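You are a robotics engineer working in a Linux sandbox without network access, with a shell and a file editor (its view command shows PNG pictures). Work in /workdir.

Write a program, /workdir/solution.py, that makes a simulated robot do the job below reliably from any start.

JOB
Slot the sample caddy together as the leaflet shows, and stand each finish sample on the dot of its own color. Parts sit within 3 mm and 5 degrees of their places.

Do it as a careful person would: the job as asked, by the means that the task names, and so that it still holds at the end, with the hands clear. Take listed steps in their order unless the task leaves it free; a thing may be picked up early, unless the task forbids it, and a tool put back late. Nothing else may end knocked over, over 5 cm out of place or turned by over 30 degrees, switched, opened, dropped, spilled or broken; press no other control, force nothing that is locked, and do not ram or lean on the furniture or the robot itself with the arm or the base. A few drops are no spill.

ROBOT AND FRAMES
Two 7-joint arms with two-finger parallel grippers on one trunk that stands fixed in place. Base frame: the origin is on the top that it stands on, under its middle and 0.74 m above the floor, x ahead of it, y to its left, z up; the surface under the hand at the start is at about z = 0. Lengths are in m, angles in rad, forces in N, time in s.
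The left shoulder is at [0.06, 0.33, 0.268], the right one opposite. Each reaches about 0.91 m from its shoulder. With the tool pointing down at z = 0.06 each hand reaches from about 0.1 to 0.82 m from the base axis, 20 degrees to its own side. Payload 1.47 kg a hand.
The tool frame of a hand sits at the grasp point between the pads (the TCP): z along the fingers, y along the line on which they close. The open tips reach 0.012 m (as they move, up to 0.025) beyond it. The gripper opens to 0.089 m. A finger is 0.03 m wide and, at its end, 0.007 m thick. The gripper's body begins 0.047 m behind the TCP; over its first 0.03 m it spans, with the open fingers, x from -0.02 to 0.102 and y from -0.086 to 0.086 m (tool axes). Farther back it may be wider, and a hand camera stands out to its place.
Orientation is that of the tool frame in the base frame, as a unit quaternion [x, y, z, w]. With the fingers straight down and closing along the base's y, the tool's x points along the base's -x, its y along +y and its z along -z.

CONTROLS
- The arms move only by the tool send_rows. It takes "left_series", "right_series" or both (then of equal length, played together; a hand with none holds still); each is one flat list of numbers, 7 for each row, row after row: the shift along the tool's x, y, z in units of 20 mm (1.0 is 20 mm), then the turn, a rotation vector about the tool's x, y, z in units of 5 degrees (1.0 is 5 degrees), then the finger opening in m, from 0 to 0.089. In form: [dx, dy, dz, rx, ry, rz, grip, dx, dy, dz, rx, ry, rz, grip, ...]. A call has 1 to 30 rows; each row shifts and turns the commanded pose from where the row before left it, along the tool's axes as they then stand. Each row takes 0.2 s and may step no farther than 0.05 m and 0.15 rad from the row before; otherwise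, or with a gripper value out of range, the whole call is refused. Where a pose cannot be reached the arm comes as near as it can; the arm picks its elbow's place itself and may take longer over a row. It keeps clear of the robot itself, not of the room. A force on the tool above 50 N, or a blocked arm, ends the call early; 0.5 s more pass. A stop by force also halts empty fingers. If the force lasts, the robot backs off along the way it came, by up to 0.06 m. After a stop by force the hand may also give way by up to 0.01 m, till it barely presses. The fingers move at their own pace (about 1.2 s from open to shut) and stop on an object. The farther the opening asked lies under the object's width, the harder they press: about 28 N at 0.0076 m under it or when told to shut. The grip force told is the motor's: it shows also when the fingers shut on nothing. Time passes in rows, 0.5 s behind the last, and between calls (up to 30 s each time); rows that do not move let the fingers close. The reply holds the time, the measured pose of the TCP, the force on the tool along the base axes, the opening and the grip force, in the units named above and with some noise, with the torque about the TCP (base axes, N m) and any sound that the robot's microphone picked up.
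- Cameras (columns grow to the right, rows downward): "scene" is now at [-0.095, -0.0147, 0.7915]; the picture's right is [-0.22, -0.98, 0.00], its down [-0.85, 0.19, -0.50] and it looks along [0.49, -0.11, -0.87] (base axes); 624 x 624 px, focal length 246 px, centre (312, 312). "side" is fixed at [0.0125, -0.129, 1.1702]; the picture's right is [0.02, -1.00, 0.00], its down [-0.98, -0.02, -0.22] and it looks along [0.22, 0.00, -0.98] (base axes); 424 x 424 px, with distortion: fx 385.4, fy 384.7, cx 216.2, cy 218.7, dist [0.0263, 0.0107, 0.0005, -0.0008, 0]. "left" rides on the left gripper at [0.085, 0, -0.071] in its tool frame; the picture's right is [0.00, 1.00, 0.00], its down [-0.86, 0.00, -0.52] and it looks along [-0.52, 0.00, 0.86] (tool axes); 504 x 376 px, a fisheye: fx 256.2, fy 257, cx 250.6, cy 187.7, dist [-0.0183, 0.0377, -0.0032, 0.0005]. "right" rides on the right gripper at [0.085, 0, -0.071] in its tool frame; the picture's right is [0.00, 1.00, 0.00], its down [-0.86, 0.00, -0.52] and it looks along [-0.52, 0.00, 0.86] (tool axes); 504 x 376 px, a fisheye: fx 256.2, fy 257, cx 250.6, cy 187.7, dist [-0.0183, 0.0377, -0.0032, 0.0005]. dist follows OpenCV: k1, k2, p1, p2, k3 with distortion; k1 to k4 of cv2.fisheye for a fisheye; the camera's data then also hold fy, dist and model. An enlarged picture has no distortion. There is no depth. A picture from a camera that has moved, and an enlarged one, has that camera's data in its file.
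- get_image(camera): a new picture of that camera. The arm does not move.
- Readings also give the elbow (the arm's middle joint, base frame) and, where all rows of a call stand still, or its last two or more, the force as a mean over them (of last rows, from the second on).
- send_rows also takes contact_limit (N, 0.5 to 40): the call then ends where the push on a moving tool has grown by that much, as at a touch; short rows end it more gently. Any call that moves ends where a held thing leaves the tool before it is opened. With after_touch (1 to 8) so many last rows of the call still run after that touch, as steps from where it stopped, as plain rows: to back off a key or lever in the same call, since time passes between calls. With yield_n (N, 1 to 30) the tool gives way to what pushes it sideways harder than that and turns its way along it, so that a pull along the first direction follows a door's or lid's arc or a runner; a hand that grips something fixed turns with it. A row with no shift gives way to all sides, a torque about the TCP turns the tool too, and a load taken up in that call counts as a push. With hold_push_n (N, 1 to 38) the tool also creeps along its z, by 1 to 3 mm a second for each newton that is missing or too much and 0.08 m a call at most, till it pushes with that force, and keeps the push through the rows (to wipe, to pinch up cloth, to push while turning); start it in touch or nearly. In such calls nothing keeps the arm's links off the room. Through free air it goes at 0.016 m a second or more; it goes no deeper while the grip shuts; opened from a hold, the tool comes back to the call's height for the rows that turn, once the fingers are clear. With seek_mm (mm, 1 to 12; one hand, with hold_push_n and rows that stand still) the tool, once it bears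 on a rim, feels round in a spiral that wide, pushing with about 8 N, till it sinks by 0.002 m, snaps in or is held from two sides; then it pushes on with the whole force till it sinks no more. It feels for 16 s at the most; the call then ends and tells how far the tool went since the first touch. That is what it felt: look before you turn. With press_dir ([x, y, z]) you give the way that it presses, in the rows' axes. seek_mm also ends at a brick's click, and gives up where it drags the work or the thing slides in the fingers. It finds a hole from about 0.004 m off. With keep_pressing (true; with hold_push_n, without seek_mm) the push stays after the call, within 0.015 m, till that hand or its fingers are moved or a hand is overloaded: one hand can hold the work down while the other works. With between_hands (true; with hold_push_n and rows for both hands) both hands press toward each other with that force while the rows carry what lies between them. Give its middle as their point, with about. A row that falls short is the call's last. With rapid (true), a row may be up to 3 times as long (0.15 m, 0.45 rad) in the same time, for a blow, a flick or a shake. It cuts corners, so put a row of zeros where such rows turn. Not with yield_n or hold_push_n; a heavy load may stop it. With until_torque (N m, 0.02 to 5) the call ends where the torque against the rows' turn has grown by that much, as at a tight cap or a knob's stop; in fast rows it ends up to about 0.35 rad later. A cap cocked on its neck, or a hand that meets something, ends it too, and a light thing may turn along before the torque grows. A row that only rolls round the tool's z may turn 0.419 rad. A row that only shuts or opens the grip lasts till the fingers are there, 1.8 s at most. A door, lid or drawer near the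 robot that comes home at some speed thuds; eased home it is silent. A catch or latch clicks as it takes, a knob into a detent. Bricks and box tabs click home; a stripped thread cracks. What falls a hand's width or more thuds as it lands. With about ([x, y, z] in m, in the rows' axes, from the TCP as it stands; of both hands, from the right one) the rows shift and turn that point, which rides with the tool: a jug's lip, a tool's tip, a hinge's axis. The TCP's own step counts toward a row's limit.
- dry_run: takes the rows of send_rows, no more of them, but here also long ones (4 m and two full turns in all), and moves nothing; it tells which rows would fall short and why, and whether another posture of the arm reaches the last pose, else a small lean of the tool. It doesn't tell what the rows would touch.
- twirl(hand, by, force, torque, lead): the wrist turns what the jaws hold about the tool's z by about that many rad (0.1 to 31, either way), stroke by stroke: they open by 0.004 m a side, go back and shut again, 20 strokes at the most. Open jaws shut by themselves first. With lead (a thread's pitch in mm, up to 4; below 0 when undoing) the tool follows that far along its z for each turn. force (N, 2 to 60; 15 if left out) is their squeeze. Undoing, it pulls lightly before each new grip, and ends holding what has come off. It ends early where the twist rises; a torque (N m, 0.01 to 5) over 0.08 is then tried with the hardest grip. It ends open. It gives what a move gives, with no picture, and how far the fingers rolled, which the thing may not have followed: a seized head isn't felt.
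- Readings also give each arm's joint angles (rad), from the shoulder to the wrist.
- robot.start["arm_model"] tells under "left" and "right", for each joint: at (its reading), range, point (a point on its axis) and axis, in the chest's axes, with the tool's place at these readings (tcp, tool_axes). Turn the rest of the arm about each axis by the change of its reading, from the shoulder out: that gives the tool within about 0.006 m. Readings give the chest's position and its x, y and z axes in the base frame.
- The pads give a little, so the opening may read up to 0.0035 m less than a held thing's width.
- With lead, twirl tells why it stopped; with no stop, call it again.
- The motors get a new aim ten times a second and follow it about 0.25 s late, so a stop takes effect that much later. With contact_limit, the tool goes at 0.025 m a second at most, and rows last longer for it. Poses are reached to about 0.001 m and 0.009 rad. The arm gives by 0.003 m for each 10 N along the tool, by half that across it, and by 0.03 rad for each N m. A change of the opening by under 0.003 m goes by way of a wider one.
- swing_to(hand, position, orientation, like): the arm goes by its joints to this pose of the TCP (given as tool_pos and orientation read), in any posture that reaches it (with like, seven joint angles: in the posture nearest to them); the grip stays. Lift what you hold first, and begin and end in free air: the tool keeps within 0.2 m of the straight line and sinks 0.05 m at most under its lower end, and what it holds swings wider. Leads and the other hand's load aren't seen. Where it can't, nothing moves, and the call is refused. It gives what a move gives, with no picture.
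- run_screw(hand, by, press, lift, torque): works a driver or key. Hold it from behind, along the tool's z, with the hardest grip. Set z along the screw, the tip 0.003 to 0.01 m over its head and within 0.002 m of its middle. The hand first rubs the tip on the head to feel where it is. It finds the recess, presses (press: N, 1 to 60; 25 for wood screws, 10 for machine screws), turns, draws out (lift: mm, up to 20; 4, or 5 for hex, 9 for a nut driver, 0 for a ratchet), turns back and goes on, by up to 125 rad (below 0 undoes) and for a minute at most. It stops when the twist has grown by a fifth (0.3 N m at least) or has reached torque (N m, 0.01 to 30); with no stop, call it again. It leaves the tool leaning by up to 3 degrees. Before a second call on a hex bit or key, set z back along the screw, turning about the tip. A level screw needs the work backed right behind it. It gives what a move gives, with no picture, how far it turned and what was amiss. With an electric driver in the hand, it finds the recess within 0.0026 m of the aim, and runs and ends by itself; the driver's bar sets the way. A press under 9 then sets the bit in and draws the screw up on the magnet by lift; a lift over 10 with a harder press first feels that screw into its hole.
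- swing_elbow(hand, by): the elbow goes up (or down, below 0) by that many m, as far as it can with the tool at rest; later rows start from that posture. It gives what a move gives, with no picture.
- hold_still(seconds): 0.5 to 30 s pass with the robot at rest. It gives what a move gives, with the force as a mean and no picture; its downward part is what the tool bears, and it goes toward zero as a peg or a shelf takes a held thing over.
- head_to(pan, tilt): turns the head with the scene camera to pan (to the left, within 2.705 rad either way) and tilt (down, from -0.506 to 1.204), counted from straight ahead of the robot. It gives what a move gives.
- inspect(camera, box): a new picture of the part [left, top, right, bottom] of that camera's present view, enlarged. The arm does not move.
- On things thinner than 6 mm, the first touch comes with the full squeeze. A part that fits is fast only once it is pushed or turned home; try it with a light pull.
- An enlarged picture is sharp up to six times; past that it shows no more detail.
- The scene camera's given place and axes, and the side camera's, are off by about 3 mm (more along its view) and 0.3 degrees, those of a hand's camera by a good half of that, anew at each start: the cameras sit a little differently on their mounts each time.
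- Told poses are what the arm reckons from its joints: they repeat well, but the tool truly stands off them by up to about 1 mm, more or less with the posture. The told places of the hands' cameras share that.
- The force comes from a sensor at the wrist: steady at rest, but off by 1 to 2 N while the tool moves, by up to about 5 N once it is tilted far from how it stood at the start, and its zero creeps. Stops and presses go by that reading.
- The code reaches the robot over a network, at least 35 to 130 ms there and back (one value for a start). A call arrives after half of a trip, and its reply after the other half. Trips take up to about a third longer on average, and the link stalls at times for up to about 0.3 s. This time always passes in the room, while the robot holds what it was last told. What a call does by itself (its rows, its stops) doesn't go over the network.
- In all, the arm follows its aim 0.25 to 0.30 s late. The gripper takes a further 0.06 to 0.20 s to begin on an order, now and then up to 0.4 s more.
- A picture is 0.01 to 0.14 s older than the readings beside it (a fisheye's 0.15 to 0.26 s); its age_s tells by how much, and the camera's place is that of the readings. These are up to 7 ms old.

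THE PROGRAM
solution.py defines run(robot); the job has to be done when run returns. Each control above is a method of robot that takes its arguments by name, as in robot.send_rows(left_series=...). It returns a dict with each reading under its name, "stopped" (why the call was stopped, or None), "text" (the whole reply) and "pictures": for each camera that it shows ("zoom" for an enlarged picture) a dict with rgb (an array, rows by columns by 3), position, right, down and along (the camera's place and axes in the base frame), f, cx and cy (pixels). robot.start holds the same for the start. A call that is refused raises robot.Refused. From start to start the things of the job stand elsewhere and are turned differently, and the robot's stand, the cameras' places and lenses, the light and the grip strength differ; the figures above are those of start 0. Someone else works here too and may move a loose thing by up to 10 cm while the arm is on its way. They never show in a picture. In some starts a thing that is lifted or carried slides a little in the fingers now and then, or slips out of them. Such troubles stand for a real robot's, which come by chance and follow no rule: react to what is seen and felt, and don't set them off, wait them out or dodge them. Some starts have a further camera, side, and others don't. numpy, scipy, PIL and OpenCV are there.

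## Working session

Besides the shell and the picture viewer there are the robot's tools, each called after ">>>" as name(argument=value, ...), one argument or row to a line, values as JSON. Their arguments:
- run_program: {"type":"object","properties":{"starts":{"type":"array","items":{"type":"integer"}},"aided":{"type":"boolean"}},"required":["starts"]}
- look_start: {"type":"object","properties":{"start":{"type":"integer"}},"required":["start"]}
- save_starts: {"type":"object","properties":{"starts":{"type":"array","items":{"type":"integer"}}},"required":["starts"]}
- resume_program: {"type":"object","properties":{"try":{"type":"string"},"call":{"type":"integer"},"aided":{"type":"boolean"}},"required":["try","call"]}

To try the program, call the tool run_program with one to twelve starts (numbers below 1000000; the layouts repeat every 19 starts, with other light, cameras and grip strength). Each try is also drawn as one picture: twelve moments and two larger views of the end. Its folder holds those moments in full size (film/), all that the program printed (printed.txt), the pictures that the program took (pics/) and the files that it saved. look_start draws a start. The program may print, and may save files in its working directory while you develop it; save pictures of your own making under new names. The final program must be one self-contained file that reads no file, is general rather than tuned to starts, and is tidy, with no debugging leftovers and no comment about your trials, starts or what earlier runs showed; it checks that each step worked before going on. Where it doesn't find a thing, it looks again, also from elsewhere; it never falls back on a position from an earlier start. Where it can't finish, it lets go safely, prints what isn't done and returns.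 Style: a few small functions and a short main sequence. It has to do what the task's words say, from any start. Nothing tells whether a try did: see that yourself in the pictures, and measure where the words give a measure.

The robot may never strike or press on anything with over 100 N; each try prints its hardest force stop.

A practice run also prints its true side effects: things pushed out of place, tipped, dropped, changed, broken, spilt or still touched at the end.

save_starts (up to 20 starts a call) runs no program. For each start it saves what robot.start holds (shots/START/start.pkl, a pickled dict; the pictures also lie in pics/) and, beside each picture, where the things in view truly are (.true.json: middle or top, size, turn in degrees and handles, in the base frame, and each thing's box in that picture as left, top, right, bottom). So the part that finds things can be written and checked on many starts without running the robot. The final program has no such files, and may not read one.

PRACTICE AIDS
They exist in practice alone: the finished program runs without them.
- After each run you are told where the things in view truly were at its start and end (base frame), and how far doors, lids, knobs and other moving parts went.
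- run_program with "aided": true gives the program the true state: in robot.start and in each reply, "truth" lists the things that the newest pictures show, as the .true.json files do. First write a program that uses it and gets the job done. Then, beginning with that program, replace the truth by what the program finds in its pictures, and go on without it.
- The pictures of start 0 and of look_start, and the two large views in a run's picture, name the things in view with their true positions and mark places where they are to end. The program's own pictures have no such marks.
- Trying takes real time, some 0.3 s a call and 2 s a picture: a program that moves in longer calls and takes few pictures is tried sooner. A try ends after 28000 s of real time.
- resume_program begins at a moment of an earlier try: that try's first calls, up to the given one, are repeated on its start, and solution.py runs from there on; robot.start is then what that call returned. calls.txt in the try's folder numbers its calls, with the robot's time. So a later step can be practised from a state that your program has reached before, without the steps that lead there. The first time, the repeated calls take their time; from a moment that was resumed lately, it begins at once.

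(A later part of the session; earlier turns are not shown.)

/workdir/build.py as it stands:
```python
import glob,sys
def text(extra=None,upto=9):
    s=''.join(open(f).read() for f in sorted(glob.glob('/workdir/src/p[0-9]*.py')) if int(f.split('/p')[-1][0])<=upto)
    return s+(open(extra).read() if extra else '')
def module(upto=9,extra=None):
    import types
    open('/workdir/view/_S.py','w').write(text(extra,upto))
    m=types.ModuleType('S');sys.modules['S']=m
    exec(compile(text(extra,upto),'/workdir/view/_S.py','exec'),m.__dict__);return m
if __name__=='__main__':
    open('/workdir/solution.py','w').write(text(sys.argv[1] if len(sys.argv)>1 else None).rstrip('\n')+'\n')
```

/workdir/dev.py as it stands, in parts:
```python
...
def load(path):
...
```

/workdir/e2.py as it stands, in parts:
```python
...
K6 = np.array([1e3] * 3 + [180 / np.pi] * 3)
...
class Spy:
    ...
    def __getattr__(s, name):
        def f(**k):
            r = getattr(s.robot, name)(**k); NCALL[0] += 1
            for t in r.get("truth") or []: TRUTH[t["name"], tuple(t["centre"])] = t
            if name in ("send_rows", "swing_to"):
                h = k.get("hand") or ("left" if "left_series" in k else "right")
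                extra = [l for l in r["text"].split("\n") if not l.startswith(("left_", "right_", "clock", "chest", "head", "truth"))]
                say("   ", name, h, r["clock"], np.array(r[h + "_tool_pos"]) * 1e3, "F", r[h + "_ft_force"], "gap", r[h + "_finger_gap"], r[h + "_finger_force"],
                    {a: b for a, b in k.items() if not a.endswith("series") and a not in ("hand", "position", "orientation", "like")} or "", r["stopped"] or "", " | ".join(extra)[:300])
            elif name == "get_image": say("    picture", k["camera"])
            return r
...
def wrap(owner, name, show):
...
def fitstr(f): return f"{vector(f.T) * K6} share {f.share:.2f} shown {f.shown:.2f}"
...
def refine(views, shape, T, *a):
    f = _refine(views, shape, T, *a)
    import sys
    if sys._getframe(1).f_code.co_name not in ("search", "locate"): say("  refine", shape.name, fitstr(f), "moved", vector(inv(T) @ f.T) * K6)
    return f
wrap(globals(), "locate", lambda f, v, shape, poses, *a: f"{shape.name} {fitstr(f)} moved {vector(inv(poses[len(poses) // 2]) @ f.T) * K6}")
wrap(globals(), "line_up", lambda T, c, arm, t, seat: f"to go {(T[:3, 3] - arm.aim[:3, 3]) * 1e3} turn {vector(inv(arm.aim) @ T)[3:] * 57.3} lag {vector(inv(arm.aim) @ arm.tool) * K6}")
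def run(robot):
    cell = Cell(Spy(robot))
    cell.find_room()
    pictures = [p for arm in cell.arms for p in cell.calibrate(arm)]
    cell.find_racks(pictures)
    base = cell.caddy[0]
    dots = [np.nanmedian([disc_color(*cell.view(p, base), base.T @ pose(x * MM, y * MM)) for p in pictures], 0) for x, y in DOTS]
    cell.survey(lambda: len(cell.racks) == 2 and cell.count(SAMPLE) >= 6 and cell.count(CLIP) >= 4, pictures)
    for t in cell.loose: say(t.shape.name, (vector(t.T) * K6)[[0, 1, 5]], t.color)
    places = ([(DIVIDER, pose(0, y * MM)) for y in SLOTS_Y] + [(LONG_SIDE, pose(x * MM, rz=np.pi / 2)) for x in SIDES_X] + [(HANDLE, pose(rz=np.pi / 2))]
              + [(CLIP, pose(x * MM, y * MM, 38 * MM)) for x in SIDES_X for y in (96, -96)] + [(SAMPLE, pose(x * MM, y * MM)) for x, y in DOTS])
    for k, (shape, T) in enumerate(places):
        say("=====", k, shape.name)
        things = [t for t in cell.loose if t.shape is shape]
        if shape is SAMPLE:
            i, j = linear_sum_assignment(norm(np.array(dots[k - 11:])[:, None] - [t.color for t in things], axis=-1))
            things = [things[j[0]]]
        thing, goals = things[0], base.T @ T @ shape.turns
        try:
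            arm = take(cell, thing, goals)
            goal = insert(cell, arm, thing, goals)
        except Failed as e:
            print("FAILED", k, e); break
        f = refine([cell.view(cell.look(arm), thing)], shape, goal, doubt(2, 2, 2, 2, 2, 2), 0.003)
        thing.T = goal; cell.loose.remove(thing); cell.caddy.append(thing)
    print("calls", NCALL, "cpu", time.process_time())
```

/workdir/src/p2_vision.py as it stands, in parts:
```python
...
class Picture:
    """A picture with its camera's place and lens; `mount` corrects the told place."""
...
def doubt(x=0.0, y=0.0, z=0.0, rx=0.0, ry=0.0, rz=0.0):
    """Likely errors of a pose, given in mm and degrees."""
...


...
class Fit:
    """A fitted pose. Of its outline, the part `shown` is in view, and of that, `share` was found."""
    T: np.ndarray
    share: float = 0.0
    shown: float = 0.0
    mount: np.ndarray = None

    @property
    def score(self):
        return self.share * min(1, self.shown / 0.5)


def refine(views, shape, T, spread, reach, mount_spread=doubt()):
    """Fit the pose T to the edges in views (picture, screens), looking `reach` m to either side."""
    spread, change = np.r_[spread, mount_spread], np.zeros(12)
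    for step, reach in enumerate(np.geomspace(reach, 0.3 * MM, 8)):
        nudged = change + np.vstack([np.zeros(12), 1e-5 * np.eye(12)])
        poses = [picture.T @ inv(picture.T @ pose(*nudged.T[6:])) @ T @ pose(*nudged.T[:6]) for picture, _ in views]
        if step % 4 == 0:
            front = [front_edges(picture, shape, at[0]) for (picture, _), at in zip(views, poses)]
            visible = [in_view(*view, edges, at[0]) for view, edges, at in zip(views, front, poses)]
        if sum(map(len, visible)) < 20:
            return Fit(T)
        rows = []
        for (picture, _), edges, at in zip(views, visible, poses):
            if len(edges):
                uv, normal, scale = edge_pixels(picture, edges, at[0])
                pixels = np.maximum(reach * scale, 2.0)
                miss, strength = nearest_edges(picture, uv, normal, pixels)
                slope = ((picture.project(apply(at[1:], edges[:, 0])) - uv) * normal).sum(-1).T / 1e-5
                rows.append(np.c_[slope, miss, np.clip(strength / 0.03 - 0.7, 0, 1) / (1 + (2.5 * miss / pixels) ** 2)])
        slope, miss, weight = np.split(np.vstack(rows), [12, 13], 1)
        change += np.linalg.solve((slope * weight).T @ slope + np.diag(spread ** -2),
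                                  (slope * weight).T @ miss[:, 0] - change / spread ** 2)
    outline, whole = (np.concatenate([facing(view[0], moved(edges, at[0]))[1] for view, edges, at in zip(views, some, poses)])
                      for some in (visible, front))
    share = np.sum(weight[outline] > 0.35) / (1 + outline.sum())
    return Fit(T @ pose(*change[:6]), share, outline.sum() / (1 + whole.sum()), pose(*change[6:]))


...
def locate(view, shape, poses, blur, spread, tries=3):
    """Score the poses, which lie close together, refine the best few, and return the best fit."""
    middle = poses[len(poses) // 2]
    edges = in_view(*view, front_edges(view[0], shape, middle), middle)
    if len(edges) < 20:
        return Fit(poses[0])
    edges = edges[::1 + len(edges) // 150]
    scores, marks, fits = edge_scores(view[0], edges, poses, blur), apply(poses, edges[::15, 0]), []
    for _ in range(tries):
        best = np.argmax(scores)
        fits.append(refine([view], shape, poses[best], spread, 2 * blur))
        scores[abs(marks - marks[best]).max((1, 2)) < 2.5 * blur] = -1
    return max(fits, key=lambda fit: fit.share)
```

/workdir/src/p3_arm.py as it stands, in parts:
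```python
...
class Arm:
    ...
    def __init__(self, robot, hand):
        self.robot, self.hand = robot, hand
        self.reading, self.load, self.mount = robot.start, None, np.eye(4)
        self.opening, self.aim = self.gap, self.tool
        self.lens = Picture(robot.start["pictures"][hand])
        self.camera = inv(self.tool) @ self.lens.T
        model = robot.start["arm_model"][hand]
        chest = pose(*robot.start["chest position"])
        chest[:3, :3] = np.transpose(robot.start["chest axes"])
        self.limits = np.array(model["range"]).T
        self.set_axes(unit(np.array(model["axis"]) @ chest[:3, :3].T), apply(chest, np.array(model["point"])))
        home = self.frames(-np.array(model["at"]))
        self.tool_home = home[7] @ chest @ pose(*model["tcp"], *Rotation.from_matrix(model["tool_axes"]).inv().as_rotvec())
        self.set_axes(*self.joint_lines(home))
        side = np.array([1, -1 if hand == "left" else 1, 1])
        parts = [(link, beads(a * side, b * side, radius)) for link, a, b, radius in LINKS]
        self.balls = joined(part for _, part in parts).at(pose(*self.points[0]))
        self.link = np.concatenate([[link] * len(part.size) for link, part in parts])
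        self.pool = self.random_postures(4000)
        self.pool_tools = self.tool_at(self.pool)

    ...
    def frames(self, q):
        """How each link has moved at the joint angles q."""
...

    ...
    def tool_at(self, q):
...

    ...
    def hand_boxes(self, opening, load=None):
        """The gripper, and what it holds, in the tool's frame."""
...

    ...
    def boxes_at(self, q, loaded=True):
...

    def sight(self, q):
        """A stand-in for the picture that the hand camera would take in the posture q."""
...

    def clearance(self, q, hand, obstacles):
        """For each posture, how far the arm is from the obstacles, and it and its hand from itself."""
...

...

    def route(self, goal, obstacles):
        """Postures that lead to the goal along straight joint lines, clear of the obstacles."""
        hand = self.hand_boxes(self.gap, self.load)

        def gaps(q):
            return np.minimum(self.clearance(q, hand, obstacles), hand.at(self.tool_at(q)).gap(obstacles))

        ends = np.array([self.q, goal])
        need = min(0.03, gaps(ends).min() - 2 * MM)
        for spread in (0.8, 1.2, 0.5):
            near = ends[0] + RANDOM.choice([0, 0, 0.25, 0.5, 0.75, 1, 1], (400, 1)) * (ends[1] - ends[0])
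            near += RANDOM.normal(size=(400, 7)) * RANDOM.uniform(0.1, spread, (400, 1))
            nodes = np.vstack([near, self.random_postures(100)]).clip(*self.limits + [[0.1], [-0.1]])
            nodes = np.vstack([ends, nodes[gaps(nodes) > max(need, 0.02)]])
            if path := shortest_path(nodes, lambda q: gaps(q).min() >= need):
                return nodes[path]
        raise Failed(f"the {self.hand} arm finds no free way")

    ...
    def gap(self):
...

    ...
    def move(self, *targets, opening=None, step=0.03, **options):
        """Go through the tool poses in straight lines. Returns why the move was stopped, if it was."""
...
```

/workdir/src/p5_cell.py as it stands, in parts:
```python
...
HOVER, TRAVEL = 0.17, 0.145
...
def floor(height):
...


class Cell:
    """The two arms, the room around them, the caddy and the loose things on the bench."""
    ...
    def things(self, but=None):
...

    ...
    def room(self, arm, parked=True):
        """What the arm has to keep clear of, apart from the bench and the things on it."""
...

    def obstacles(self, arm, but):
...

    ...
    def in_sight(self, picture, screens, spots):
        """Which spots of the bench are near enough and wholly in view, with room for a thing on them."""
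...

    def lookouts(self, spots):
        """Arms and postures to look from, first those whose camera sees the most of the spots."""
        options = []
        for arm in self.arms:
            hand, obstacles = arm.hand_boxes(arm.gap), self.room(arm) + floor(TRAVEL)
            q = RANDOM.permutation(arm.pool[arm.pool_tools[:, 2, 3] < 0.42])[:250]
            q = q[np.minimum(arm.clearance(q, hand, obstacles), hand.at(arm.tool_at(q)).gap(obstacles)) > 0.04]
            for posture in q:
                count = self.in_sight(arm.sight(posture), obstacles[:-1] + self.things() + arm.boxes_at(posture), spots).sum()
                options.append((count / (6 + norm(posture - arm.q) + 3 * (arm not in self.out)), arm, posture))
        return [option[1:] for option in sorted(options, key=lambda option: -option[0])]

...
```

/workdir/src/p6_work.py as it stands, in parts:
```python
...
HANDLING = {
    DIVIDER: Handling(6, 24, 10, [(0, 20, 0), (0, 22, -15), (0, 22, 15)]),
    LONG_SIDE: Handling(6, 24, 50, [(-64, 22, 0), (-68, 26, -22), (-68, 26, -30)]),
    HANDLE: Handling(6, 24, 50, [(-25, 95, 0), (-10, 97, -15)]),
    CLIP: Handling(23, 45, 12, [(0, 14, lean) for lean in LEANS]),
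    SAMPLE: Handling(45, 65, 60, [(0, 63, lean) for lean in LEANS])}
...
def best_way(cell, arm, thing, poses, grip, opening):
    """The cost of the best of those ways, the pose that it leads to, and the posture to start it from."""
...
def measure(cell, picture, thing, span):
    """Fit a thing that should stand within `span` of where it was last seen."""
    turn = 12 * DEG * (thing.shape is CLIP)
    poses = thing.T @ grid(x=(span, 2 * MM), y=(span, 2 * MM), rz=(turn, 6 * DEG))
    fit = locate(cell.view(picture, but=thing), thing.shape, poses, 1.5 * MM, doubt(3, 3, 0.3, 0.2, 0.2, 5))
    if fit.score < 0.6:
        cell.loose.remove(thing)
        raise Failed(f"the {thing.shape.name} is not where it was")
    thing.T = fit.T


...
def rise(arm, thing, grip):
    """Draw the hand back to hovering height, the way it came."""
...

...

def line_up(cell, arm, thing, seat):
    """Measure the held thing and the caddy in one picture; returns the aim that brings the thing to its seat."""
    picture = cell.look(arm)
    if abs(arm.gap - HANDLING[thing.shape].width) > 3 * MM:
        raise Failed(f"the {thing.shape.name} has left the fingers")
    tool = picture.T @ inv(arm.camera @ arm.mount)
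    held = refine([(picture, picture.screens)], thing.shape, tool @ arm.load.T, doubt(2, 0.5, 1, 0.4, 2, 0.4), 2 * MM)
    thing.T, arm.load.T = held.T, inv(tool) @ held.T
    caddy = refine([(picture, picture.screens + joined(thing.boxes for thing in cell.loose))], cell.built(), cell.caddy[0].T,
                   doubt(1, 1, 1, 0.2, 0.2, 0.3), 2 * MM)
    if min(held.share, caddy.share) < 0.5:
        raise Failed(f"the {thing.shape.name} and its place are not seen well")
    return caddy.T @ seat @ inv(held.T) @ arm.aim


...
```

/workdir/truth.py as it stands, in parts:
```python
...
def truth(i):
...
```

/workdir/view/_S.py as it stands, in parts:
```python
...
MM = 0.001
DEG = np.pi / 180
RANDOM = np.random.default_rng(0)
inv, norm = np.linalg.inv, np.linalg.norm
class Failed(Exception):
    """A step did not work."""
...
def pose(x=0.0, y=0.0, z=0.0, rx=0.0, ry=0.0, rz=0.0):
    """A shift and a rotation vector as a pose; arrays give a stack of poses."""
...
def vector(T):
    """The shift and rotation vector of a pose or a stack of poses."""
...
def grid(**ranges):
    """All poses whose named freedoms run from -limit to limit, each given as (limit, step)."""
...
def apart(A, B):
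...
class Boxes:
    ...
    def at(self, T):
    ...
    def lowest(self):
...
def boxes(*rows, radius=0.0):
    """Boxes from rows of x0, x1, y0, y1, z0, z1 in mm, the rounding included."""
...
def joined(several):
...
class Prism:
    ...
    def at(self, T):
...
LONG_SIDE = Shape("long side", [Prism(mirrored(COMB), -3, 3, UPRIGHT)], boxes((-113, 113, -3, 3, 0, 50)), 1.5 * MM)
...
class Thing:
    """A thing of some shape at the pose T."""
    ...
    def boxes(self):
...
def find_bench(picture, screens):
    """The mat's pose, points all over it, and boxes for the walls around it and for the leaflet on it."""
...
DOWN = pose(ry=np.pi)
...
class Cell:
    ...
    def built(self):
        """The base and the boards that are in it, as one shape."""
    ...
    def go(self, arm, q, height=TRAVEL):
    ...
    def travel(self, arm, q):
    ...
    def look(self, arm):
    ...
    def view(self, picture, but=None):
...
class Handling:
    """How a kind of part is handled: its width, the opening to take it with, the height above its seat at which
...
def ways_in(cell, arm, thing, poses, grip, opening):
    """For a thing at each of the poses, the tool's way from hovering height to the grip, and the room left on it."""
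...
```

View /workdir/view/a.png

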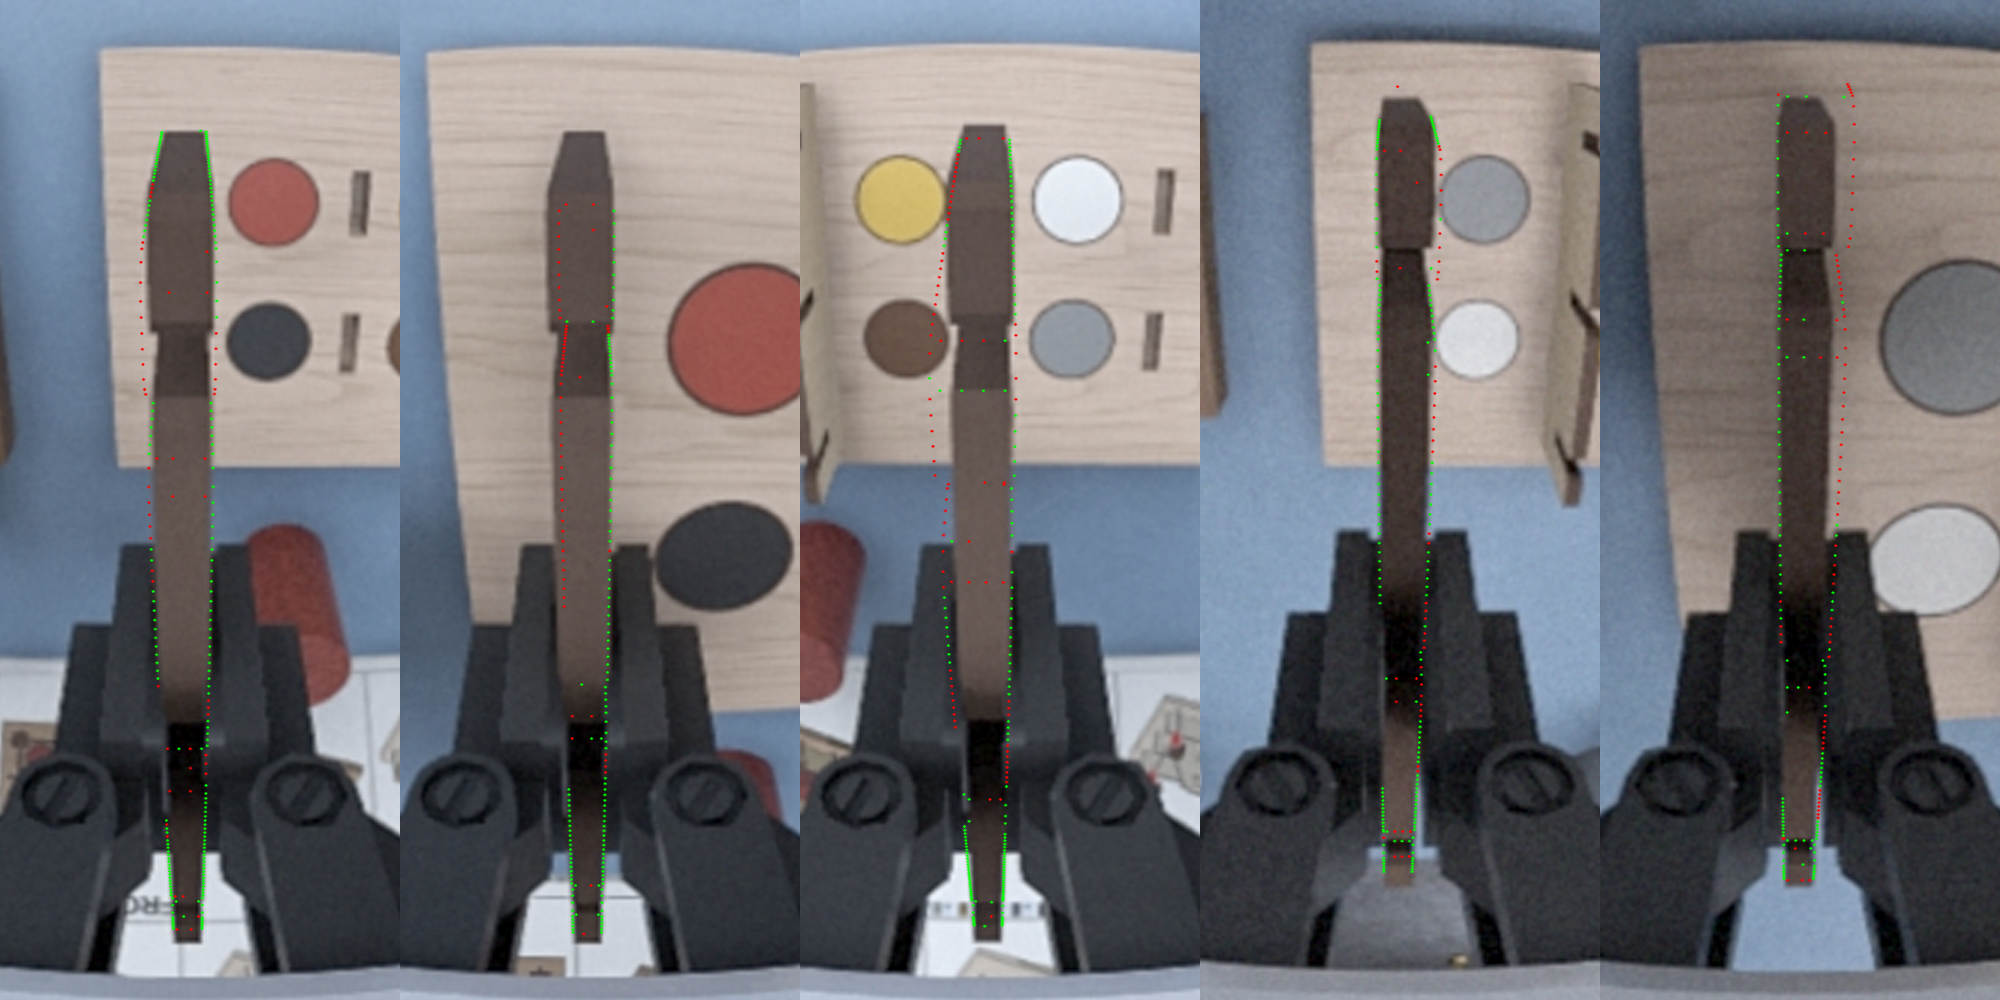

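```bash
cd /workdir && python3 - <<'E'
p='/workdir/src/p2_vision.py';s=open(p).read()
s=s.replace('''    shown: float = 0.0
    mount''','''    shown: float = 0.0
    closeness: float = 0.0
    mount''').replace("outline.sum() / (1 + whole.sum()), pose(*change[6:]))","outline.sum() / (1 + whole.sum()), weight.mean(), pose(*change[6:]))")
s=s.replace('''        fits.append(refine([view], shape, poses[best], spread, 2 * blur))
        scores[abs(marks - marks[best]).max((1, 2)) < 2.5 * blur] = -1
    return max(fits, key=lambda fit: fit.share)
''','''        fits.append(refine([view], shape, poses[best], spread, max(2 * blur, 2 * MM)))
        scores[abs(marks - marks[best]).max((1, 2)) < max(2.5 * blur, 3 * MM)] = -1
    return max(fits, key=lambda fit: fit.closeness)


def track(view, shape, T, poses, blur, spread):
    """Fit a thing at T; unless that fits well, look for it among the poses too."""
    fit = refine([view], shape, T, spread, 2 * MM)
    return fit if fit.share > 0.88 else max(fit, locate(view, shape, poses, blur, spread, 5), key=lambda fit: fit.closeness)
''')
open(p,'w').write(s)
p='/workdir/src/p3_arm.py';s=open(p).read()
s=s.replace('''        self.opening, self.aim = self.gap, self.tool
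        self.lens = Picture(robot.start["pictures"][hand])
        self.camera = inv(self.tool) @ self.lens.T
''','').replace('''        home = self.frames(-np.array(model["at"]))
        self.tool_home = home[7] @ chest @ pose(*model["tcp"], *Rotation.from_matrix(model["tool_axes"]).inv().as_rotvec())
''','''        self.opening, self.aim = self.gap, pose(*self.tool[:3, 3])
        self.aim[:3, :3] = chest[:3, :3] @ Rotation.from_matrix(model["tool_axes"]).inv().as_matrix()
        self.lens = Picture(robot.start["pictures"][hand])
        self.camera = inv(self.aim) @ self.lens.T
        home = self.frames(-np.array(model["at"]))
        self.tool_home = home[7] @ self.aim
''')
open(p,'w').write(s)
p='/workdir/src/p6_work.py';s=open(p).read()
s=s.replace('''    fit = locate(cell.view(picture, but=thing), thing.shape, poses, 1.5 * MM, doubt(3, 3, 0.3, 0.2, 0.2, 5))
''','''    fit = track(cell.view(picture, but=thing), thing.shape, thing.T, poses, 1.2 * MM, doubt(3, 3, 0.3, 0.2, 0.2, 5))
''')
s=s[:s.index("def line_up(")]+'''def between_pads(T):
    """A held thing's pose in the tool's frame, squared up as flat pads hold it."""
    T = DOWN @ T
    return DOWN @ pose(T[0, 3], 0, T[2, 3], ry=np.arctan2(T[0, 2], T[2, 2]))


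def measure_held(arm, picture, thing):
    """Fit the held thing, which may have slid in the fingers; returns the tool's pose at that picture."""
    if abs(arm.gap - HANDLING[thing.shape].width) > 3 * MM:
        raise Failed(f"the {thing.shape.name} has left the fingers")
    tool, held = picture.T @ inv(arm.camera @ arm.mount), between_pads(arm.load.T)
    poses = tool @ pose(z=0.02) @ grid(x=(0.01, 0.002), z=(0.022, 0.002), ry=(16 * DEG, 2 * DEG)) @ pose(z=-0.02) @ held
    fit = track((picture, picture.screens), thing.shape, tool @ held, poses, 0.6 * MM, doubt(2, 0.5, 2, 0.4, 2, 0.4))
    if fit.share < 0.55:
        raise Failed(f"the {thing.shape.name} is not seen well in the fingers")
    thing.T, arm.load.T = fit.T, inv(tool) @ fit.T
    return tool


def line_up(cell, arm, thing, seat):
    """Measure the held thing and the caddy in one picture; returns the tool pose that puts the thing in its seat."""
    picture = cell.look(arm)
    measure_held(arm, picture, thing)
    screens = picture.screens + joined(thing.boxes for thing in cell.loose)
    caddy = refine([(picture, screens)], cell.built(), cell.caddy[0].T, doubt(1, 1, 1, 0.2, 0.2, 0.3), 2 * MM)
    if caddy.share < 0.5:
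        raise Failed("the caddy is not seen well")
    return caddy.T @ seat @ inv(arm.load.T)


def lower(arm, home, entry, seek):
    """Lower the held thing to its seat; where it lands on a rim, feel round for the way in."""
    arm.move(pose(z=entry + 0.002) @ home, pose(z=-0.004) @ home, contact_limit=8)
    if seek and arm.tool[2, 3] - home[2, 3] > 2.5 * MM:
        arm.move(hold_push_n=10, seek_mm=3, press_dir=(-arm.aim[2, :3]).tolist())
        arm.move(pose(z=home[2, 3] - arm.aim[2, 3] - 0.004) @ arm.aim, contact_limit=8)


def insert(cell, arm, thing, goals):
    """Carry the held thing over its place, line it up, push it home and let go."""
    how, grip = HANDLING[thing.shape], inv(between_pads(arm.load.T))
    cost, goal, posture = best_way(cell, arm, thing, goals, grip, how.release)
    if np.isinf(cost):
        raise Failed(f"the {thing.shape.name} cannot be brought to its place")
    cell.travel(arm, posture)
    seat = inv(cell.caddy[0].T) @ goal
    home = line_up(cell, arm, thing, seat)
    for attempt in range(5):
        if arm.move(pose(z=how.entry + 0.006) @ home, contact_limit=6):
            arm.move(pose(z=0.01) @ arm.aim)
        lower(arm, line_up(cell, arm, thing, seat), how.entry, seek=attempt > 0)
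        home = line_up(cell, arm, thing, seat)
        if apart(home @ arm.load.T, thing.T) < 2.5 * MM:
            break
        arm.move(pose(z=home[2, 3] + how.entry + 0.006 - arm.aim[2, 3]) @ arm.aim)
    else:
        raise Failed(f"the {thing.shape.name} does not go in")
    arm.move(opening=how.release)
    arm.load = None
    rise(arm, thing, grip)
    return goal
'''
open(p,'w').write(s)
p='/workdir/log.py';s=open(p).read()
s=s.replace('''not in ("search", "locate")''','''not in ("search", "locate", "track")''').replace('''l.startswith(("left_", "right_",''','''l.startswith(("left_", "right_", "left joints", "right joints",''')
s=s.replace('''r["stopped"] or "",''','''(r["stopped"] or "").replace("the force on the tool changed by as much as was asked; the commanded pose now lies on the row's line, as far along as the tool got", "touch"),''')
s=s.replace('''wrap(globals(), "line_up", lambda T, c, arm, t, seat: f"to go {(T[:3, 3] - arm.aim[:3, 3]) * 1e3} turn {vector(inv(arm.aim) @ T)[3:] * 57.3} lag''','''wrap(globals(), "track", lambda f, v, shape, T, *a: f"{shape.name} {fitstr(f)} moved {vector(inv(T) @ f.T) * K6}")
wrap(globals(), "line_up", lambda T, c, arm, t, seat: f"part off seat {vector(inv(T @ arm.load.T) @ t.T) * K6} lag''')
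open(p,'w').write(s)
e=open('/workdir/e2.py').read()
open('/workdir/m2.py','w').write(e[e.index('def run(robot):'):])
E
cat log.py m2.py > e2.py; python3 build.py e2.py && python3 -c "import solution"
```

```text
(no output)
```

>>> run_program(
  starts=[12,5],
  aided=true,
)

```text
start 12: the program ran to its end; ended at 301 s after 187 calls; force stops 0; side effects: none; picture: runs/013_start12/film.png
truly, at the start (base frame, m): short divider middle [0.372, 0.198, 0.036], turned -6.0 degrees; short divider middle [0.376, 0.237, 0.036], turned -6.0 degrees; short divider middle [0.38, 0.277, 0.036], turned -6.0 degrees; short divider middle [0.384, 0.317, 0.036], turned -6.0 degrees; long side middle [0.333, -0.175, 0.031], turned -6.0 degrees; long side middle [0.328, -0.22, 0.031], turned -6.0 degrees; handle panel middle [0.323, -0.265, 0.069], turned -6.0 degrees; corner clip middle [0.061, -0.219, 0.011], turned 23.0 degrees; corner clip middle [0.26, -0.446, 0.011], turned 177.0 degrees; corner clip middle [0.172, -0.089, 0.011], turned -27.0 degrees; corner clip middle [0.073, -0.166, 0.011], turned -159.0 degrees; white finish sample middle [0.306, -0.39, 0.04], turned 96.0 degrees; yellow finish sample middle [0.467, 0.376, 0.04], turned -146.0 degrees; red finish sample middle [0.495, -0.052, 0.04], turned 59.0 degrees; grey finish sample middle [0.164, 0.306, 0.04], turned 17.0 degrees; brown finish sample middle [0.554, 0.25, 0.04], turned 76.0 degrees
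truly, at the end (base frame, m): short divider middle [0.343, -0.082, 0.04], turned -6.0 degrees; short divider middle [0.35, -0.018, 0.04], turned -6.0 degrees; short divider middle [0.357, 0.045, 0.04], turned -6.0 degrees; short divider middle [0.363, 0.109, 0.04], turned -6.0 degrees; long side middle [0.408, 0.008, 0.045], turned 84.0 degrees; long side middle [0.328, -0.22, 0.031], turned -6.0 degrees; handle panel middle [0.323, -0.265, 0.069], turned -6.0 degrees; corner clip middle [0.061, -0.219, 0.011], turned 23.0 degrees; corner clip middle [0.26, -0.446, 0.011], turned 177.0 degrees; corner clip middle [0.172, -0.089, 0.011], turned -27.0 degrees; corner clip middle [0.073, -0.166, 0.011], turned -159.0 degrees; white finish sample middle [0.306, -0.39, 0.04], turned 96.0 degrees; yellow finish sample middle [0.467, 0.376, 0.04], turned -146.0 degrees; red finish sample middle [0.495, -0.052, 0.04], turned 59.0 degrees; grey finish sample middle [0.164, 0.306, 0.04], turned 17.0 degrees; brown finish sample middle [0.554, 0.25, 0.04], turned 76.0 degrees
FAILED 5 no grip serves for the long side
calls [187] cpu 27.867828026

start 5: the program crashed; ended at 3 s after 1 calls; force stops 0; side effects: none; picture: runs/013_start5/film.png
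truly, at the start (base frame, m): short divider middle [0.372, 0.198, 0.036], turned -6.0 degrees; short divider middle [0.376, 0.237, 0.036], turned -6.0 degrees; short divider middle [0.38, 0.277, 0.036], turned -6.0 degrees; short divider middle [0.384, 0.317, 0.036], turned -6.0 degrees; long side middle [0.333, -0.175, 0.031], turned -6.0 degrees; long side middle [0.328, -0.22, 0.031], turned -6.0 degrees; handle panel middle [0.323, -0.265, 0.069], turned -6.0 degrees; corner clip middle [0.057, -0.191, 0.011], turned -169.0 degrees; corner clip middle [0.18, -0.281, 0.011], turned -82.0 degrees; corner clip middle [0.195, -0.454, 0.011], turned -152.0 degrees; corner clip middle [0.203, -0.386, 0.011], turned 46.0 degrees; white finish sample middle [0.477, -0.293, 0.04], turned 4.0 degrees; yellow finish sample middle [0.233, 0.276, 0.04], turned 75.0 degrees; red finish sample middle [0.488, -0.196, 0.04], turned 85.0 degrees; grey finish sample middle [0.302, 0.41, 0.04], turned -3.0 degrees; brown finish sample middle [0.598, 0.261, 0.04], turned 43.0 degrees
truly, at the end (base frame, m): short divider middle [0.372, 0.198, 0.036], turned -6.0 degrees; short divider middle [0.376, 0.237, 0.036], turned -6.0 degrees; short divider middle [0.38, 0.277, 0.036], turned -6.0 degrees; short divider middle [0.384, 0.317, 0.036], turned -6.0 degrees; long side middle [0.333, -0.175, 0.031], turned -6.0 degrees; long side middle [0.328, -0.22, 0.031], turned -6.0 degrees; handle panel middle [0.323, -0.265, 0.069], turned -6.0 degrees; corner clip middle [0.057, -0.191, 0.011], turned -169.0 degrees; corner clip middle [0.18, -0.281, 0.011], turned -82.0 degrees; corner clip middle [0.195, -0.454, 0.011], turned -152.0 degrees; corner clip middle [0.203, -0.386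, 0.011], turned 46.0 degrees; white finish sample middle [0.477, -0.293, 0.04], turned 4.0 degrees; yellow finish sample middle [0.233, 0.276, 0.04], turned 75.0 degrees; red finish sample middle [0.488, -0.196, 0.04], turned 85.0 degrees; grey finish sample middle [0.302, 0.41, 0.04], turned -3.0 degrees; brown finish sample middle [0.598, 0.261, 0.04], turned 43.0 degrees
Traceback (most recent call last):
  File "solution.py", line 1213, in run
    cell.find_room()
    ~~~~~~~~~~~~~~^^
  File "solution.py", line 886, in find_room
    self.park(arm, height=min(0.24, arm.tool[2, 3] - 0.04))
    ~~~~~~~~~^^^^^^^^^^^^^^^^^^^^^^^^^^^^^^^^^^^^^^^^^^^^^^
  File "solution.py", line 858, in park
    self.go(arm, np.r_[REST, arm.q[6]], **height)
    ~~~~~~~^^^^^^^^^^^^^^^^^^^^^^^^^^^^^^^^^^^^^^
  File "solution.py", line 853, in go
    for posture in arm.route(q, self.room(arm, parked=False) + floor(height)):
                   ~~~~~~~~~^^^^^^^^^^^^^^^^^^^^^^^^^^^^^^^^^^^^^^^^^^^^^^^^^
  File "solution.py", line 633, in route
    raise Failed(f"the {self.hand} arm finds no free way")
<run_path>.Failed: the right arm finds no free way
```

```bash
cd /workdir && awk '/===== 3/{f=1} f' runs/013_start12/log.txt | grep -v "picture\|swing_to" | cut -c1-200 | head -60; python3 - <<'E'
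p='/workdir/src/p3_arm.py';s=open(p).read()
s=s.replace('''    def route(self, goal, obstacles):
        """Postures that lead to the goal along straight joint lines, clear of the obstacles."""
        hand = self.hand_boxes(self.gap, self.load)

        def gaps(q):
            return np.minimum(self.clearance(q, hand, obstacles), hand.at(self.tool_at(q)).gap(obstacles))

        ends = np.array([self.q, goal])
        need = min(0.03, gaps(ends).min() - 2 * MM)
''','''    def room_left(self, q, obstacles, height):
        """For each posture, how far the arm and its hand are from the obstacles, and the hand above that height."""
        hand = self.hand_boxes(self.gap, self.load)
        placed = hand.at(self.tool_at(q))
        return np.min([self.clearance(q, hand, obstacles), placed.gap(obstacles), placed.lowest() - height], 0)

    def route(self, goal, obstacles, height):
        """Postures that lead to the goal along straight joint lines, clear of the obstacles and above that height."""
        def gaps(q):
            return self.room_left(q, obstacles, height)

        ends = np.array([self.q, goal])
        need = min(0.03, gaps(ends).min() - 2 * MM)
''')
open(p,'w').write(s)
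p='/workdir/src/p5_cell.py';s=open(p).read()
s=s.replace("arm.route(q, self.room(arm, parked=False) + floor(height))","arm.route(q, self.room(arm, parked=False) + floor(TRAVEL), height)")
s=s.replace('''            hand, obstacles = arm.hand_boxes(arm.gap), self.room(arm) + floor(TRAVEL)
            q = RANDOM.permutation(arm.pool[arm.pool_tools[:, 2, 3] < 0.42])[:250]
            q = q[np.minimum(arm.clearance(q, hand, obstacles), hand.at(arm.tool_at(q)).gap(obstacles)) > 0.04]
            for posture in q:
                count = self.in_sight(arm.sight(posture), obstacles[:-1] + self.things() + arm.boxes_at(posture), spots).sum()
''','''            q, screens = RANDOM.permutation(arm.pool[arm.pool_tools[:, 2, 3] < 0.42])[:250], self.room(arm) + self.things()
            for posture in q[arm.room_left(q, self.room(arm) + floor(TRAVEL), TRAVEL) > 0.04]:
                count = self.in_sight(arm.sight(posture), screens + arm.boxes_at(posture), spots).sum()
''')
open(p,'w').write(s)
E
cat > fake.py <<'E'
"""A cell built from a saved start and its true places, with a robot that only keeps its joint angles."""
import pickle,numpy as np
from truth import truth
def cell_for(S,i):
    class R:
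        Refused=ValueError
    r=R();r.start=pickle.load(open(f'/workdir/shots/{i}/start.pkl','rb'))
    c=S.Cell(r);p=c.picture(r.start['pictures']['scene'])
    c.bench,c.ground,c.walls=S.find_bench(p,p.screens)
    T=truth(i);yaw=-0.1047
    TR=[S.pose(*np.mean([t['centre'][:2] for t in T if t['name'] in n],0),rz=yaw) for n in (['short divider'],['long side','handle panel'])]
    base=TR[0]@S.pose(0,-0.2455,0.02)
    c.caddy=[S.Thing(S.BASE,base)]
    c.start_walls=c.walls
    c.walls=c.walls[:3]+S.boxes((210,2000,-200,200,-20,380)).at(base)
    for (shape,boards),t in zip(S.RACKS,TR):
        c.racks[shape]=shape.boxes[:1].at(t);c.loose+=[S.Thing(b.shape,t@b.T) for b in boards]
    for t in T:
        sh=S.CLIP if 'clip' in t['name'] else S.SAMPLE if 'sample' in t['name'] else None
        if sh: c.loose.append(S.Thing(sh,S.pose(*t['centre'][:2],rz=np.radians(t['yaw'])),t['name'].split()[0]))
    for a in c.arms:
        a.reading=dict(a.reading)
        def swing(q,a=a): a.reading[f'{a.hand}_joint angles']=list(q);a.aim=a.tool_at(np.array(q));a.swings=getattr(a,'swings',0)+1
        a.swing=swing
    return c
def places(S):
    MM=S.MM
    return ([(S.DIVIDER,S.pose(0,y*MM)) for y in S.SLOTS_Y]+[(S.LONG_SIDE,S.pose(x*MM,rz=np.pi/2)) for x in S.SIDES_X]+[(S.HANDLE,S.pose(rz=np.pi/2))]
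      +[(S.CLIP,S.pose(x*MM,y*MM,38*MM)) for x in S.SIDES_X for y in (96,-96)]+[(S.SAMPLE,S.pose(x*MM,y*MM)) for x,y in S.DOTS])
E
cat > t3.py <<'E'
import build,time,fake
from dev import *
S=build.module();MM=S.MM
c=fake.cell_for(S,12);print(S.vector(c.caddy[0].T)*K6,S.vector(c.walls.T),c.walls.size)
p,c2=look(S,'runs/013_start12/look_0070.pkl');print(S.vector(S.inv(c2.caddy[0].T)@c2.walls.T)[:,:2]-c2.walls.size[:,:2],S.vector(S.inv(c2.caddy[0].T)@c2.walls.T)[:,:2]+c2.walls.size[:,:2])
P=fake.places(S)
for shape,T in P[:5]:
    t=[t for t in c.loose if t.shape is shape][0];c.loose.remove(t);t.T=c.caddy[0].T@T;c.caddy.append(t)
t=[t for t in c.loose if t.shape is S.LONG_SIDE][0];goals=c.caddy[0].T@P[5][1]@S.LONG_SIDE.turns
a=c.arms[1]
for x in (-64,-68,-72,-76,68,72):
  for z in (26,32,38):
    line=''
    for lean in (15,22,30,38,45):
        g=S.Handling(6,24,50,[(x,z,np.sign(x)*lean)]).grips[0]
        line+=f' | {S.ways_in(c,a,t,t.T@t.shape.turns,g,0.016)[1].max()*1e3:5.1f} {S.ways_in(c,a,t,goals,g,0.013)[1].max()*1e3:5.1f}'
    print(x,z,line)
E
python3 t3.py
```

```text
23 #137 ===== 3 short divider
23 #137 plan short divider at [384.08 316.53  16.    -5.86] arm left grip [-0.  0. 45.  0.  0.  0.] q [ 0.05 -0.5  -0.01  2.52 -0.01  1.12 -0.06]
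24 #143     send_rows left 229.8 [384.3 316.5 225.1] F [0.3, 0.1, 0.3] gap 0.0237 0.0   
24 #145 track short divider [384.05 316.38  16.09   0.03  -0.08 173.93] share 0.93 shown 0.98 moved [ 0.02  0.16  0.09 -0.05 -0.02 -0.21]
24 #146     send_rows left 236.8 [383.8 315.7 106.1] F [0.0, 0.0, 0.3] gap 0.0237 0.1 {'contact_limit': 6}  
25 #148 locate short divider [384.38 316.81  16.29   0.17   0.05 173.87] share 0.85 shown 1.00 moved [-0.29 -0.46  0.2   0.09 -0.09 -0.06]
25 #148 track short divider [384.38 316.81  16.29   0.17   0.05 173.87] share 0.85 shown 1.00 moved [-0.29 -0.46  0.2   0.09 -0.09 -0.06]
25 #149     send_rows left 240.6 [383.8 316.8  61.4] F [0.1, 0.3, 0.4] gap 0.0237 0.0 {'contact_limit': 6}  
25 #150     send_rows left 242.0 [383.7 316.9  61.3] F [0.2, 0.2, 0.5] gap 0.006 22.1   
25 #151     send_rows left 243.8 [383.7 316.7 225.8] F [0.3, 0.1, -0.3] gap 0.006 22.4   
25 #154 track short divider [362.71 108.03 180.69   0.42   0.45 174.11] share 0.96 shown 0.89 moved [ 0.51  0.02  0.51  0.03 -0.36  0.07]
25 #154   refine caddy [353.25  13.47  20.51   0.04   0.    -5.81] share 0.95 shown 0.94 moved [-0.01  0.9   0.51  0.04  0.01 -0.  ]
25 #154 line_up part off seat [  0.18   0.86 160.12   0.35  -0.25  -0.08] lag [-0.01  0.06 -0.5  -0.23 -0.11  0.15]
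25 #155     send_rows left 253.6 [362.4 109.   80.9] F [-0.2, 0.0, 0.0] gap 0.006 22.0 {'contact_limit': 6}  
25 #157 track short divider [363.04 108.82  35.95  -0.32   0.25 174.17] share 0.94 shown 0.89 moved [ 0.28 -0.02 -0.31 -0.01  0.04  0.11]
25 #157   refine caddy [353.06  13.32  20.4    0.23   0.14  -5.98] share 0.84 shown 0.69 moved [-0.18  0.73  0.4   0.23  0.15 -0.17]
25 #157 line_up part off seat [ 0.07 -0.08 15.17  0.38  0.37  0.15] lag [ 0.07 -0.01 -0.04 -0.16 -0.13 -0.04]
25 #158     send_rows left 256.7 [362.2 109.   65.3] F [0.2, 0.5, 0.6] gap 0.006 22.1 {'contact_limit': 8} stopped in row 2 (left hand): touch stopped in row 2 (left hand): the force on the tool chang
25 #160 track short divider [362.96 108.68  20.33   0.22   0.13 174.15] share 0.95 shown 0.86 moved [-0.01 -0.04  0.33 -0.06 -0.31  0.1 ]
25 #160   refine caddy [352.81  13.32  20.24   0.3    0.19  -6.05] share 0.85 shown 0.59 moved [-0.43  0.7   0.24  0.29  0.21 -0.24]
25 #160 line_up part off seat [-0.05  0.1  -0.39  0.38  0.07  0.2 ] lag [ 0.11  0.09  0.    0.   -0.    0.  ]
25 #161     send_rows left 259.5 [362.6 108.7  65.4] F [0.3, 0.0, 0.1] gap 0.0129 0.1   
25 #162     send_rows left 261.6 [362.7 108.2 224.9] F [0.3, 0.2, 0.0] gap 0.0129 0.0   
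25 #164   refine short divider [363.31 109.03  20.75   0.34   0.31 174.17] share 1.00 shown 1.00 moved [-0.33 -0.98  0.75  0.21 -0.21 -0.02]
25 #164 ===== 4 long side
26 #164 plan long side at [ 333.66 -176.39    6.     -6.01] arm left grip [-64.   0.  47.   0.   0.   0.] q [ 0.88  0.51  0.15  1.38 -0.08  1.25  0.93]
26 #166     send_rows left 268.1 [ 397.3 -182.9  216.7] F [0.4, 0.2, -0.1] gap 0.024 0.0   
26 #168 locate long side [ 332.6  -174.47    6.01   -0.03    0.    174.33] share 0.75 shown 1.00 moved [ 1.25 -1.8   0.01 -0.    0.02  0.34]
26 #168 track long side [ 332.6  -174.47    6.01   -0.03    0.    174.33] share 0.75 shown 1.00 moved [ 1.25 -1.8   0.01 -0.    0.02  0.34]
26 #169     send_rows left 275.0 [ 396.5 -181.2   98.1] F [0.3, 0.0, 0.1] gap 0.024 0.0 {'contact_limit': 6}  
26 #171 track long side [ 332.68 -175.42    5.97   -0.08   -0.13  174.07] share 0.89 shown 1.00 moved [-0.17  0.93 -0.05 -0.09  0.03 -0.27]
26 #172     send_rows left 278.7 [ 396.8 -182.4   53.5] F [0.3, 0.5, 0.3] gap 0.024 0.1 {'contact_limit': 6}  
26 #173     send_rows left 280.2 [ 396.7 -182.3   53.4] F [0.2, 0.2, 0.2] gap 0.006 22.4   
26 #174     send_rows left 282.0 [ 395.8 -182.3  216.6] F [-0.1, 0.4, -0.4] gap 0.006 22.1   
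27 #177 track long side [407.99   7.21 171.71  -0.01  -0.41 -95.75] share 0.92 shown 0.56 moved [ 0.05  0.    1.15 -0.03 -0.24  0.06]
27 #177   refine caddy [352.87  13.01  19.95  -0.13   0.23  -6.01] share 0.81 shown 0.77 moved [-0.34  0.4  -0.05 -0.14  0.23 -0.2 ]
27 #177 line_up part off seat [  0.38  -0.17 151.98   0.49  -0.11   0.26] lag [ 0.06 -0.31 -0.82 -0.17 -0.1   0.03]
27 #178     send_rows left 290.4 [414.2  71.5 121.6] F [0.3, 0.1, -0.2] gap 0.006 22.4 {'contact_limit': 6}  
27 #180 locate long side [407.58   7.29  75.34  -0.17  -0.28 -96.25] share 0.84 shown 0.58 moved [ 0.27 -0.08 -0.22 -0.15 -0.12  0.06]
27 #180 track long side [407.58   7.29  75.34  -0.17  -0.28 -96.25] share 0.84 shown 0.58 moved [ 0.27 -0.08 -0.22 -0.15 -0.12  0.06]
27 #180   refine caddy [352.91  13.53  20.13  -0.08   0.14  -6.01] share 0.83 shown 0.62 moved [-0.35  0.92  0.13 -0.09  0.14 -0.2 ]
27 #180 line_up part off seat [ 0.56 -0.12 55.34  0.22 -0.19 -0.24] lag [ 0.09 -0.24  0.06 -0.28 -0.11  0.25]
27 #181     send_rows left 295.3 [414.7  72.   67. ] F [-0.2, 0.1, 0.8] gap 0.006 22.2 {'contact_limit': 8} stopped in row 3 (left hand): touch stopped in row 3 (left hand): the force on the tool chan
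28 #183 locate long side [407.99   7.95  22.15  -0.53  -0.38 -95.85] share 0.84 shown 0.60 moved [-0.05 -0.1   2.13 -0.17 -0.54  0.07]
28 #183 track long side [408.03   8.01  21.58   0.35   0.34 -95.84] share 0.83 shown 0.60 moved [-0.11 -0.06  1.56 -0.12  0.47  0.07]
28 #183   refine caddy [352.87  13.4   20.41  -0.25   0.08  -5.92] share 0.86 shown 0.51 moved [-0.37  0.79  0.41 -0.25  0.07 -0.11]
28 #183 line_up part off seat [-0.32  0.41  1.24  0.06  0.68  0.08] lag [0.01 0.1  0.   0.   0.   0.  ]
28 #184     send_rows left 298.1 [414.8  72.   66.9] F [0.2, 0.2, 0.5] gap 0.0129 0.0   
28 #185     send_rows left 299.8 [414.   72.  216.8] F [0.1, 0.3, -0.1] gap 0.0129 0.1   
28 #187   refine long side [408.19   7.79  20.86  -0.16   0.05 -95.82] share 0.82 shown 0.83 moved [-0.8   0.22  0.86 -0.13 -0.08 -0.01]
28 #187 ===== 5 long side
28 #187 plan FAILED no grip serves for the long side
[352.34  13.09  20.     0.     0.    -6.  ] [[ 1.56 -0.11  1.    0.    0.   -0.11]
 [ 0.49  1.33  1.    0.    0.   -0.11]
 [ 0.21 -1.29  0.12  0.    0.   -0.11]
 [ 1.45 -0.1   0.2   0.    0.   -0.1 ]] [[0.78 2.   1.   0.  ]
 [2.   0.68 1.   0.  ]
 [2.   0.68 0.12 0.  ]
 [0.9  0.2  0.2  0.  ]]Traceback (most recent call last):
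  File "/workdir/t3.py", line 5, in <module>
    p,c2=look(S,'runs/013_start12/look_0070.pkl');print(S.vector(S.inv(c2.caddy[0].T)@c2.walls.T)[:,:2]-c2.walls.size[:,:2],S.vector(S.inv(c2.caddy[0].T)@c2.walls.T)[:,:2]+c2.walls.size[:,:2])
         ~~~~^^^^^^^^^^^^^^^^^^^^^^^^^^^^^^^^^^^^
  File "/workdir/dev.py", line 14, in look
    d=pickle.load(open(path,'rb'));p=S.Picture(d['data']);p.T=d['T'];p.mat=d['mat'];p.screens=S.Boxes(*d['screens'])
                  ~~~~^^^^^^^^^^^
FileNotFoundError: [Errno 2] No such file or directory: 'runs/013_start12/look_0070.pkl'
```

```bash
cd /workdir && sed -i 's/look_0070.pkl/look_0187.pkl/; s/;print(S.vector(c.caddy\[0\].T)\*K6,S.vector(c.walls.T),c.walls.size)//' t3.py && python3 t3.py
```

```text
[[ 0.43 -2.  ]
 [-2.    0.64]
 [-2.01 -2.  ]
 [ 0.22 -0.22]] [[ 1.99  2.  ]
 [ 2.    2.  ]
 [ 1.99 -0.63]
 [ 1.99  0.22]]
-64 26  |  -3.7   6.3 |  -1.3   2.4 |   0.3  -2.4 |  -1.5  -7.4 |  -3.0 -11.7
-64 32  |  -3.7   7.9 |  -0.7   4.6 |   1.2   0.6 |   4.5  -3.7 |   3.0  -7.7
-64 38  |  -0.7   9.4 |   1.8   6.9 |   2.6   3.6 |   7.2  -0.0 |   9.0  -3.5
-68 26  |  -1.1   2.4 |  -0.7  -1.3 |   0.9  -5.8 |  -1.1 -10.6 |  -2.8 -14.8
-68 32  |  -0.7   4.0 |  -0.7   0.9 |   5.2  -2.8 |   4.5  -6.9 |   3.0 -10.6
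-68 38  |   1.3   5.5 |   3.3   3.2 |   5.2   0.2 |  10.5  -3.2 |   9.0  -6.3
-72 26  |  -0.7  -1.4 |   2.9  -5.0 |   2.9  -9.3 |   1.4 -13.7 |  -0.0 -17.6
-72 32  |  -0.7   0.1 |   2.9  -2.8 |   8.1  -6.3 |   6.1 -10.0 |   4.2 -13.4
-72 38  |   3.9   1.7 |   4.8  -0.5 |   9.2  -3.3 |  10.8  -6.3 |   9.0  -9.1
-76 26  |   1.2  -5.3 |   5.9  -8.7 |   4.9 -12.8 |   3.8 -16.9 |   2.8 -20.4
-76 32  |   1.2  -3.7 |   6.9  -6.5 |  10.1  -9.8 |   8.6 -13.2 |   7.1 -16.2
-76 38  |   4.9  -2.2 |   6.9  -4.2 |  13.2  -6.8 |  13.3  -9.5 |  11.3 -12.0
68 26  |  -1.1   2.4 |  -0.7  -1.3 |   0.9  -5.8 |  -1.1 -10.6 |  -2.8 -14.8
68 32  |  -0.7   4.0 |  -0.7   0.9 |   5.2  -2.8 |   4.5  -6.9 |   3.0 -10.6
68 38  |   1.3   5.5 |   3.3   3.2 |   5.2   0.2 |  10.5  -3.2 |   9.0  -6.3
72 26  |  -0.7  -1.4 |   2.9  -5.0 |   2.9  -9.3 |   1.4 -13.7 |  -0.0 -17.6
72 32  |  -0.7   0.1 |   2.9  -2.8 |   8.1  -6.3 |   6.1 -10.0 |   4.2 -13.4
72 38  |   3.9   1.7 |   4.8  -0.5 |   9.2  -3.3 |  10.8  -6.3 |   9.0  -9.1
```

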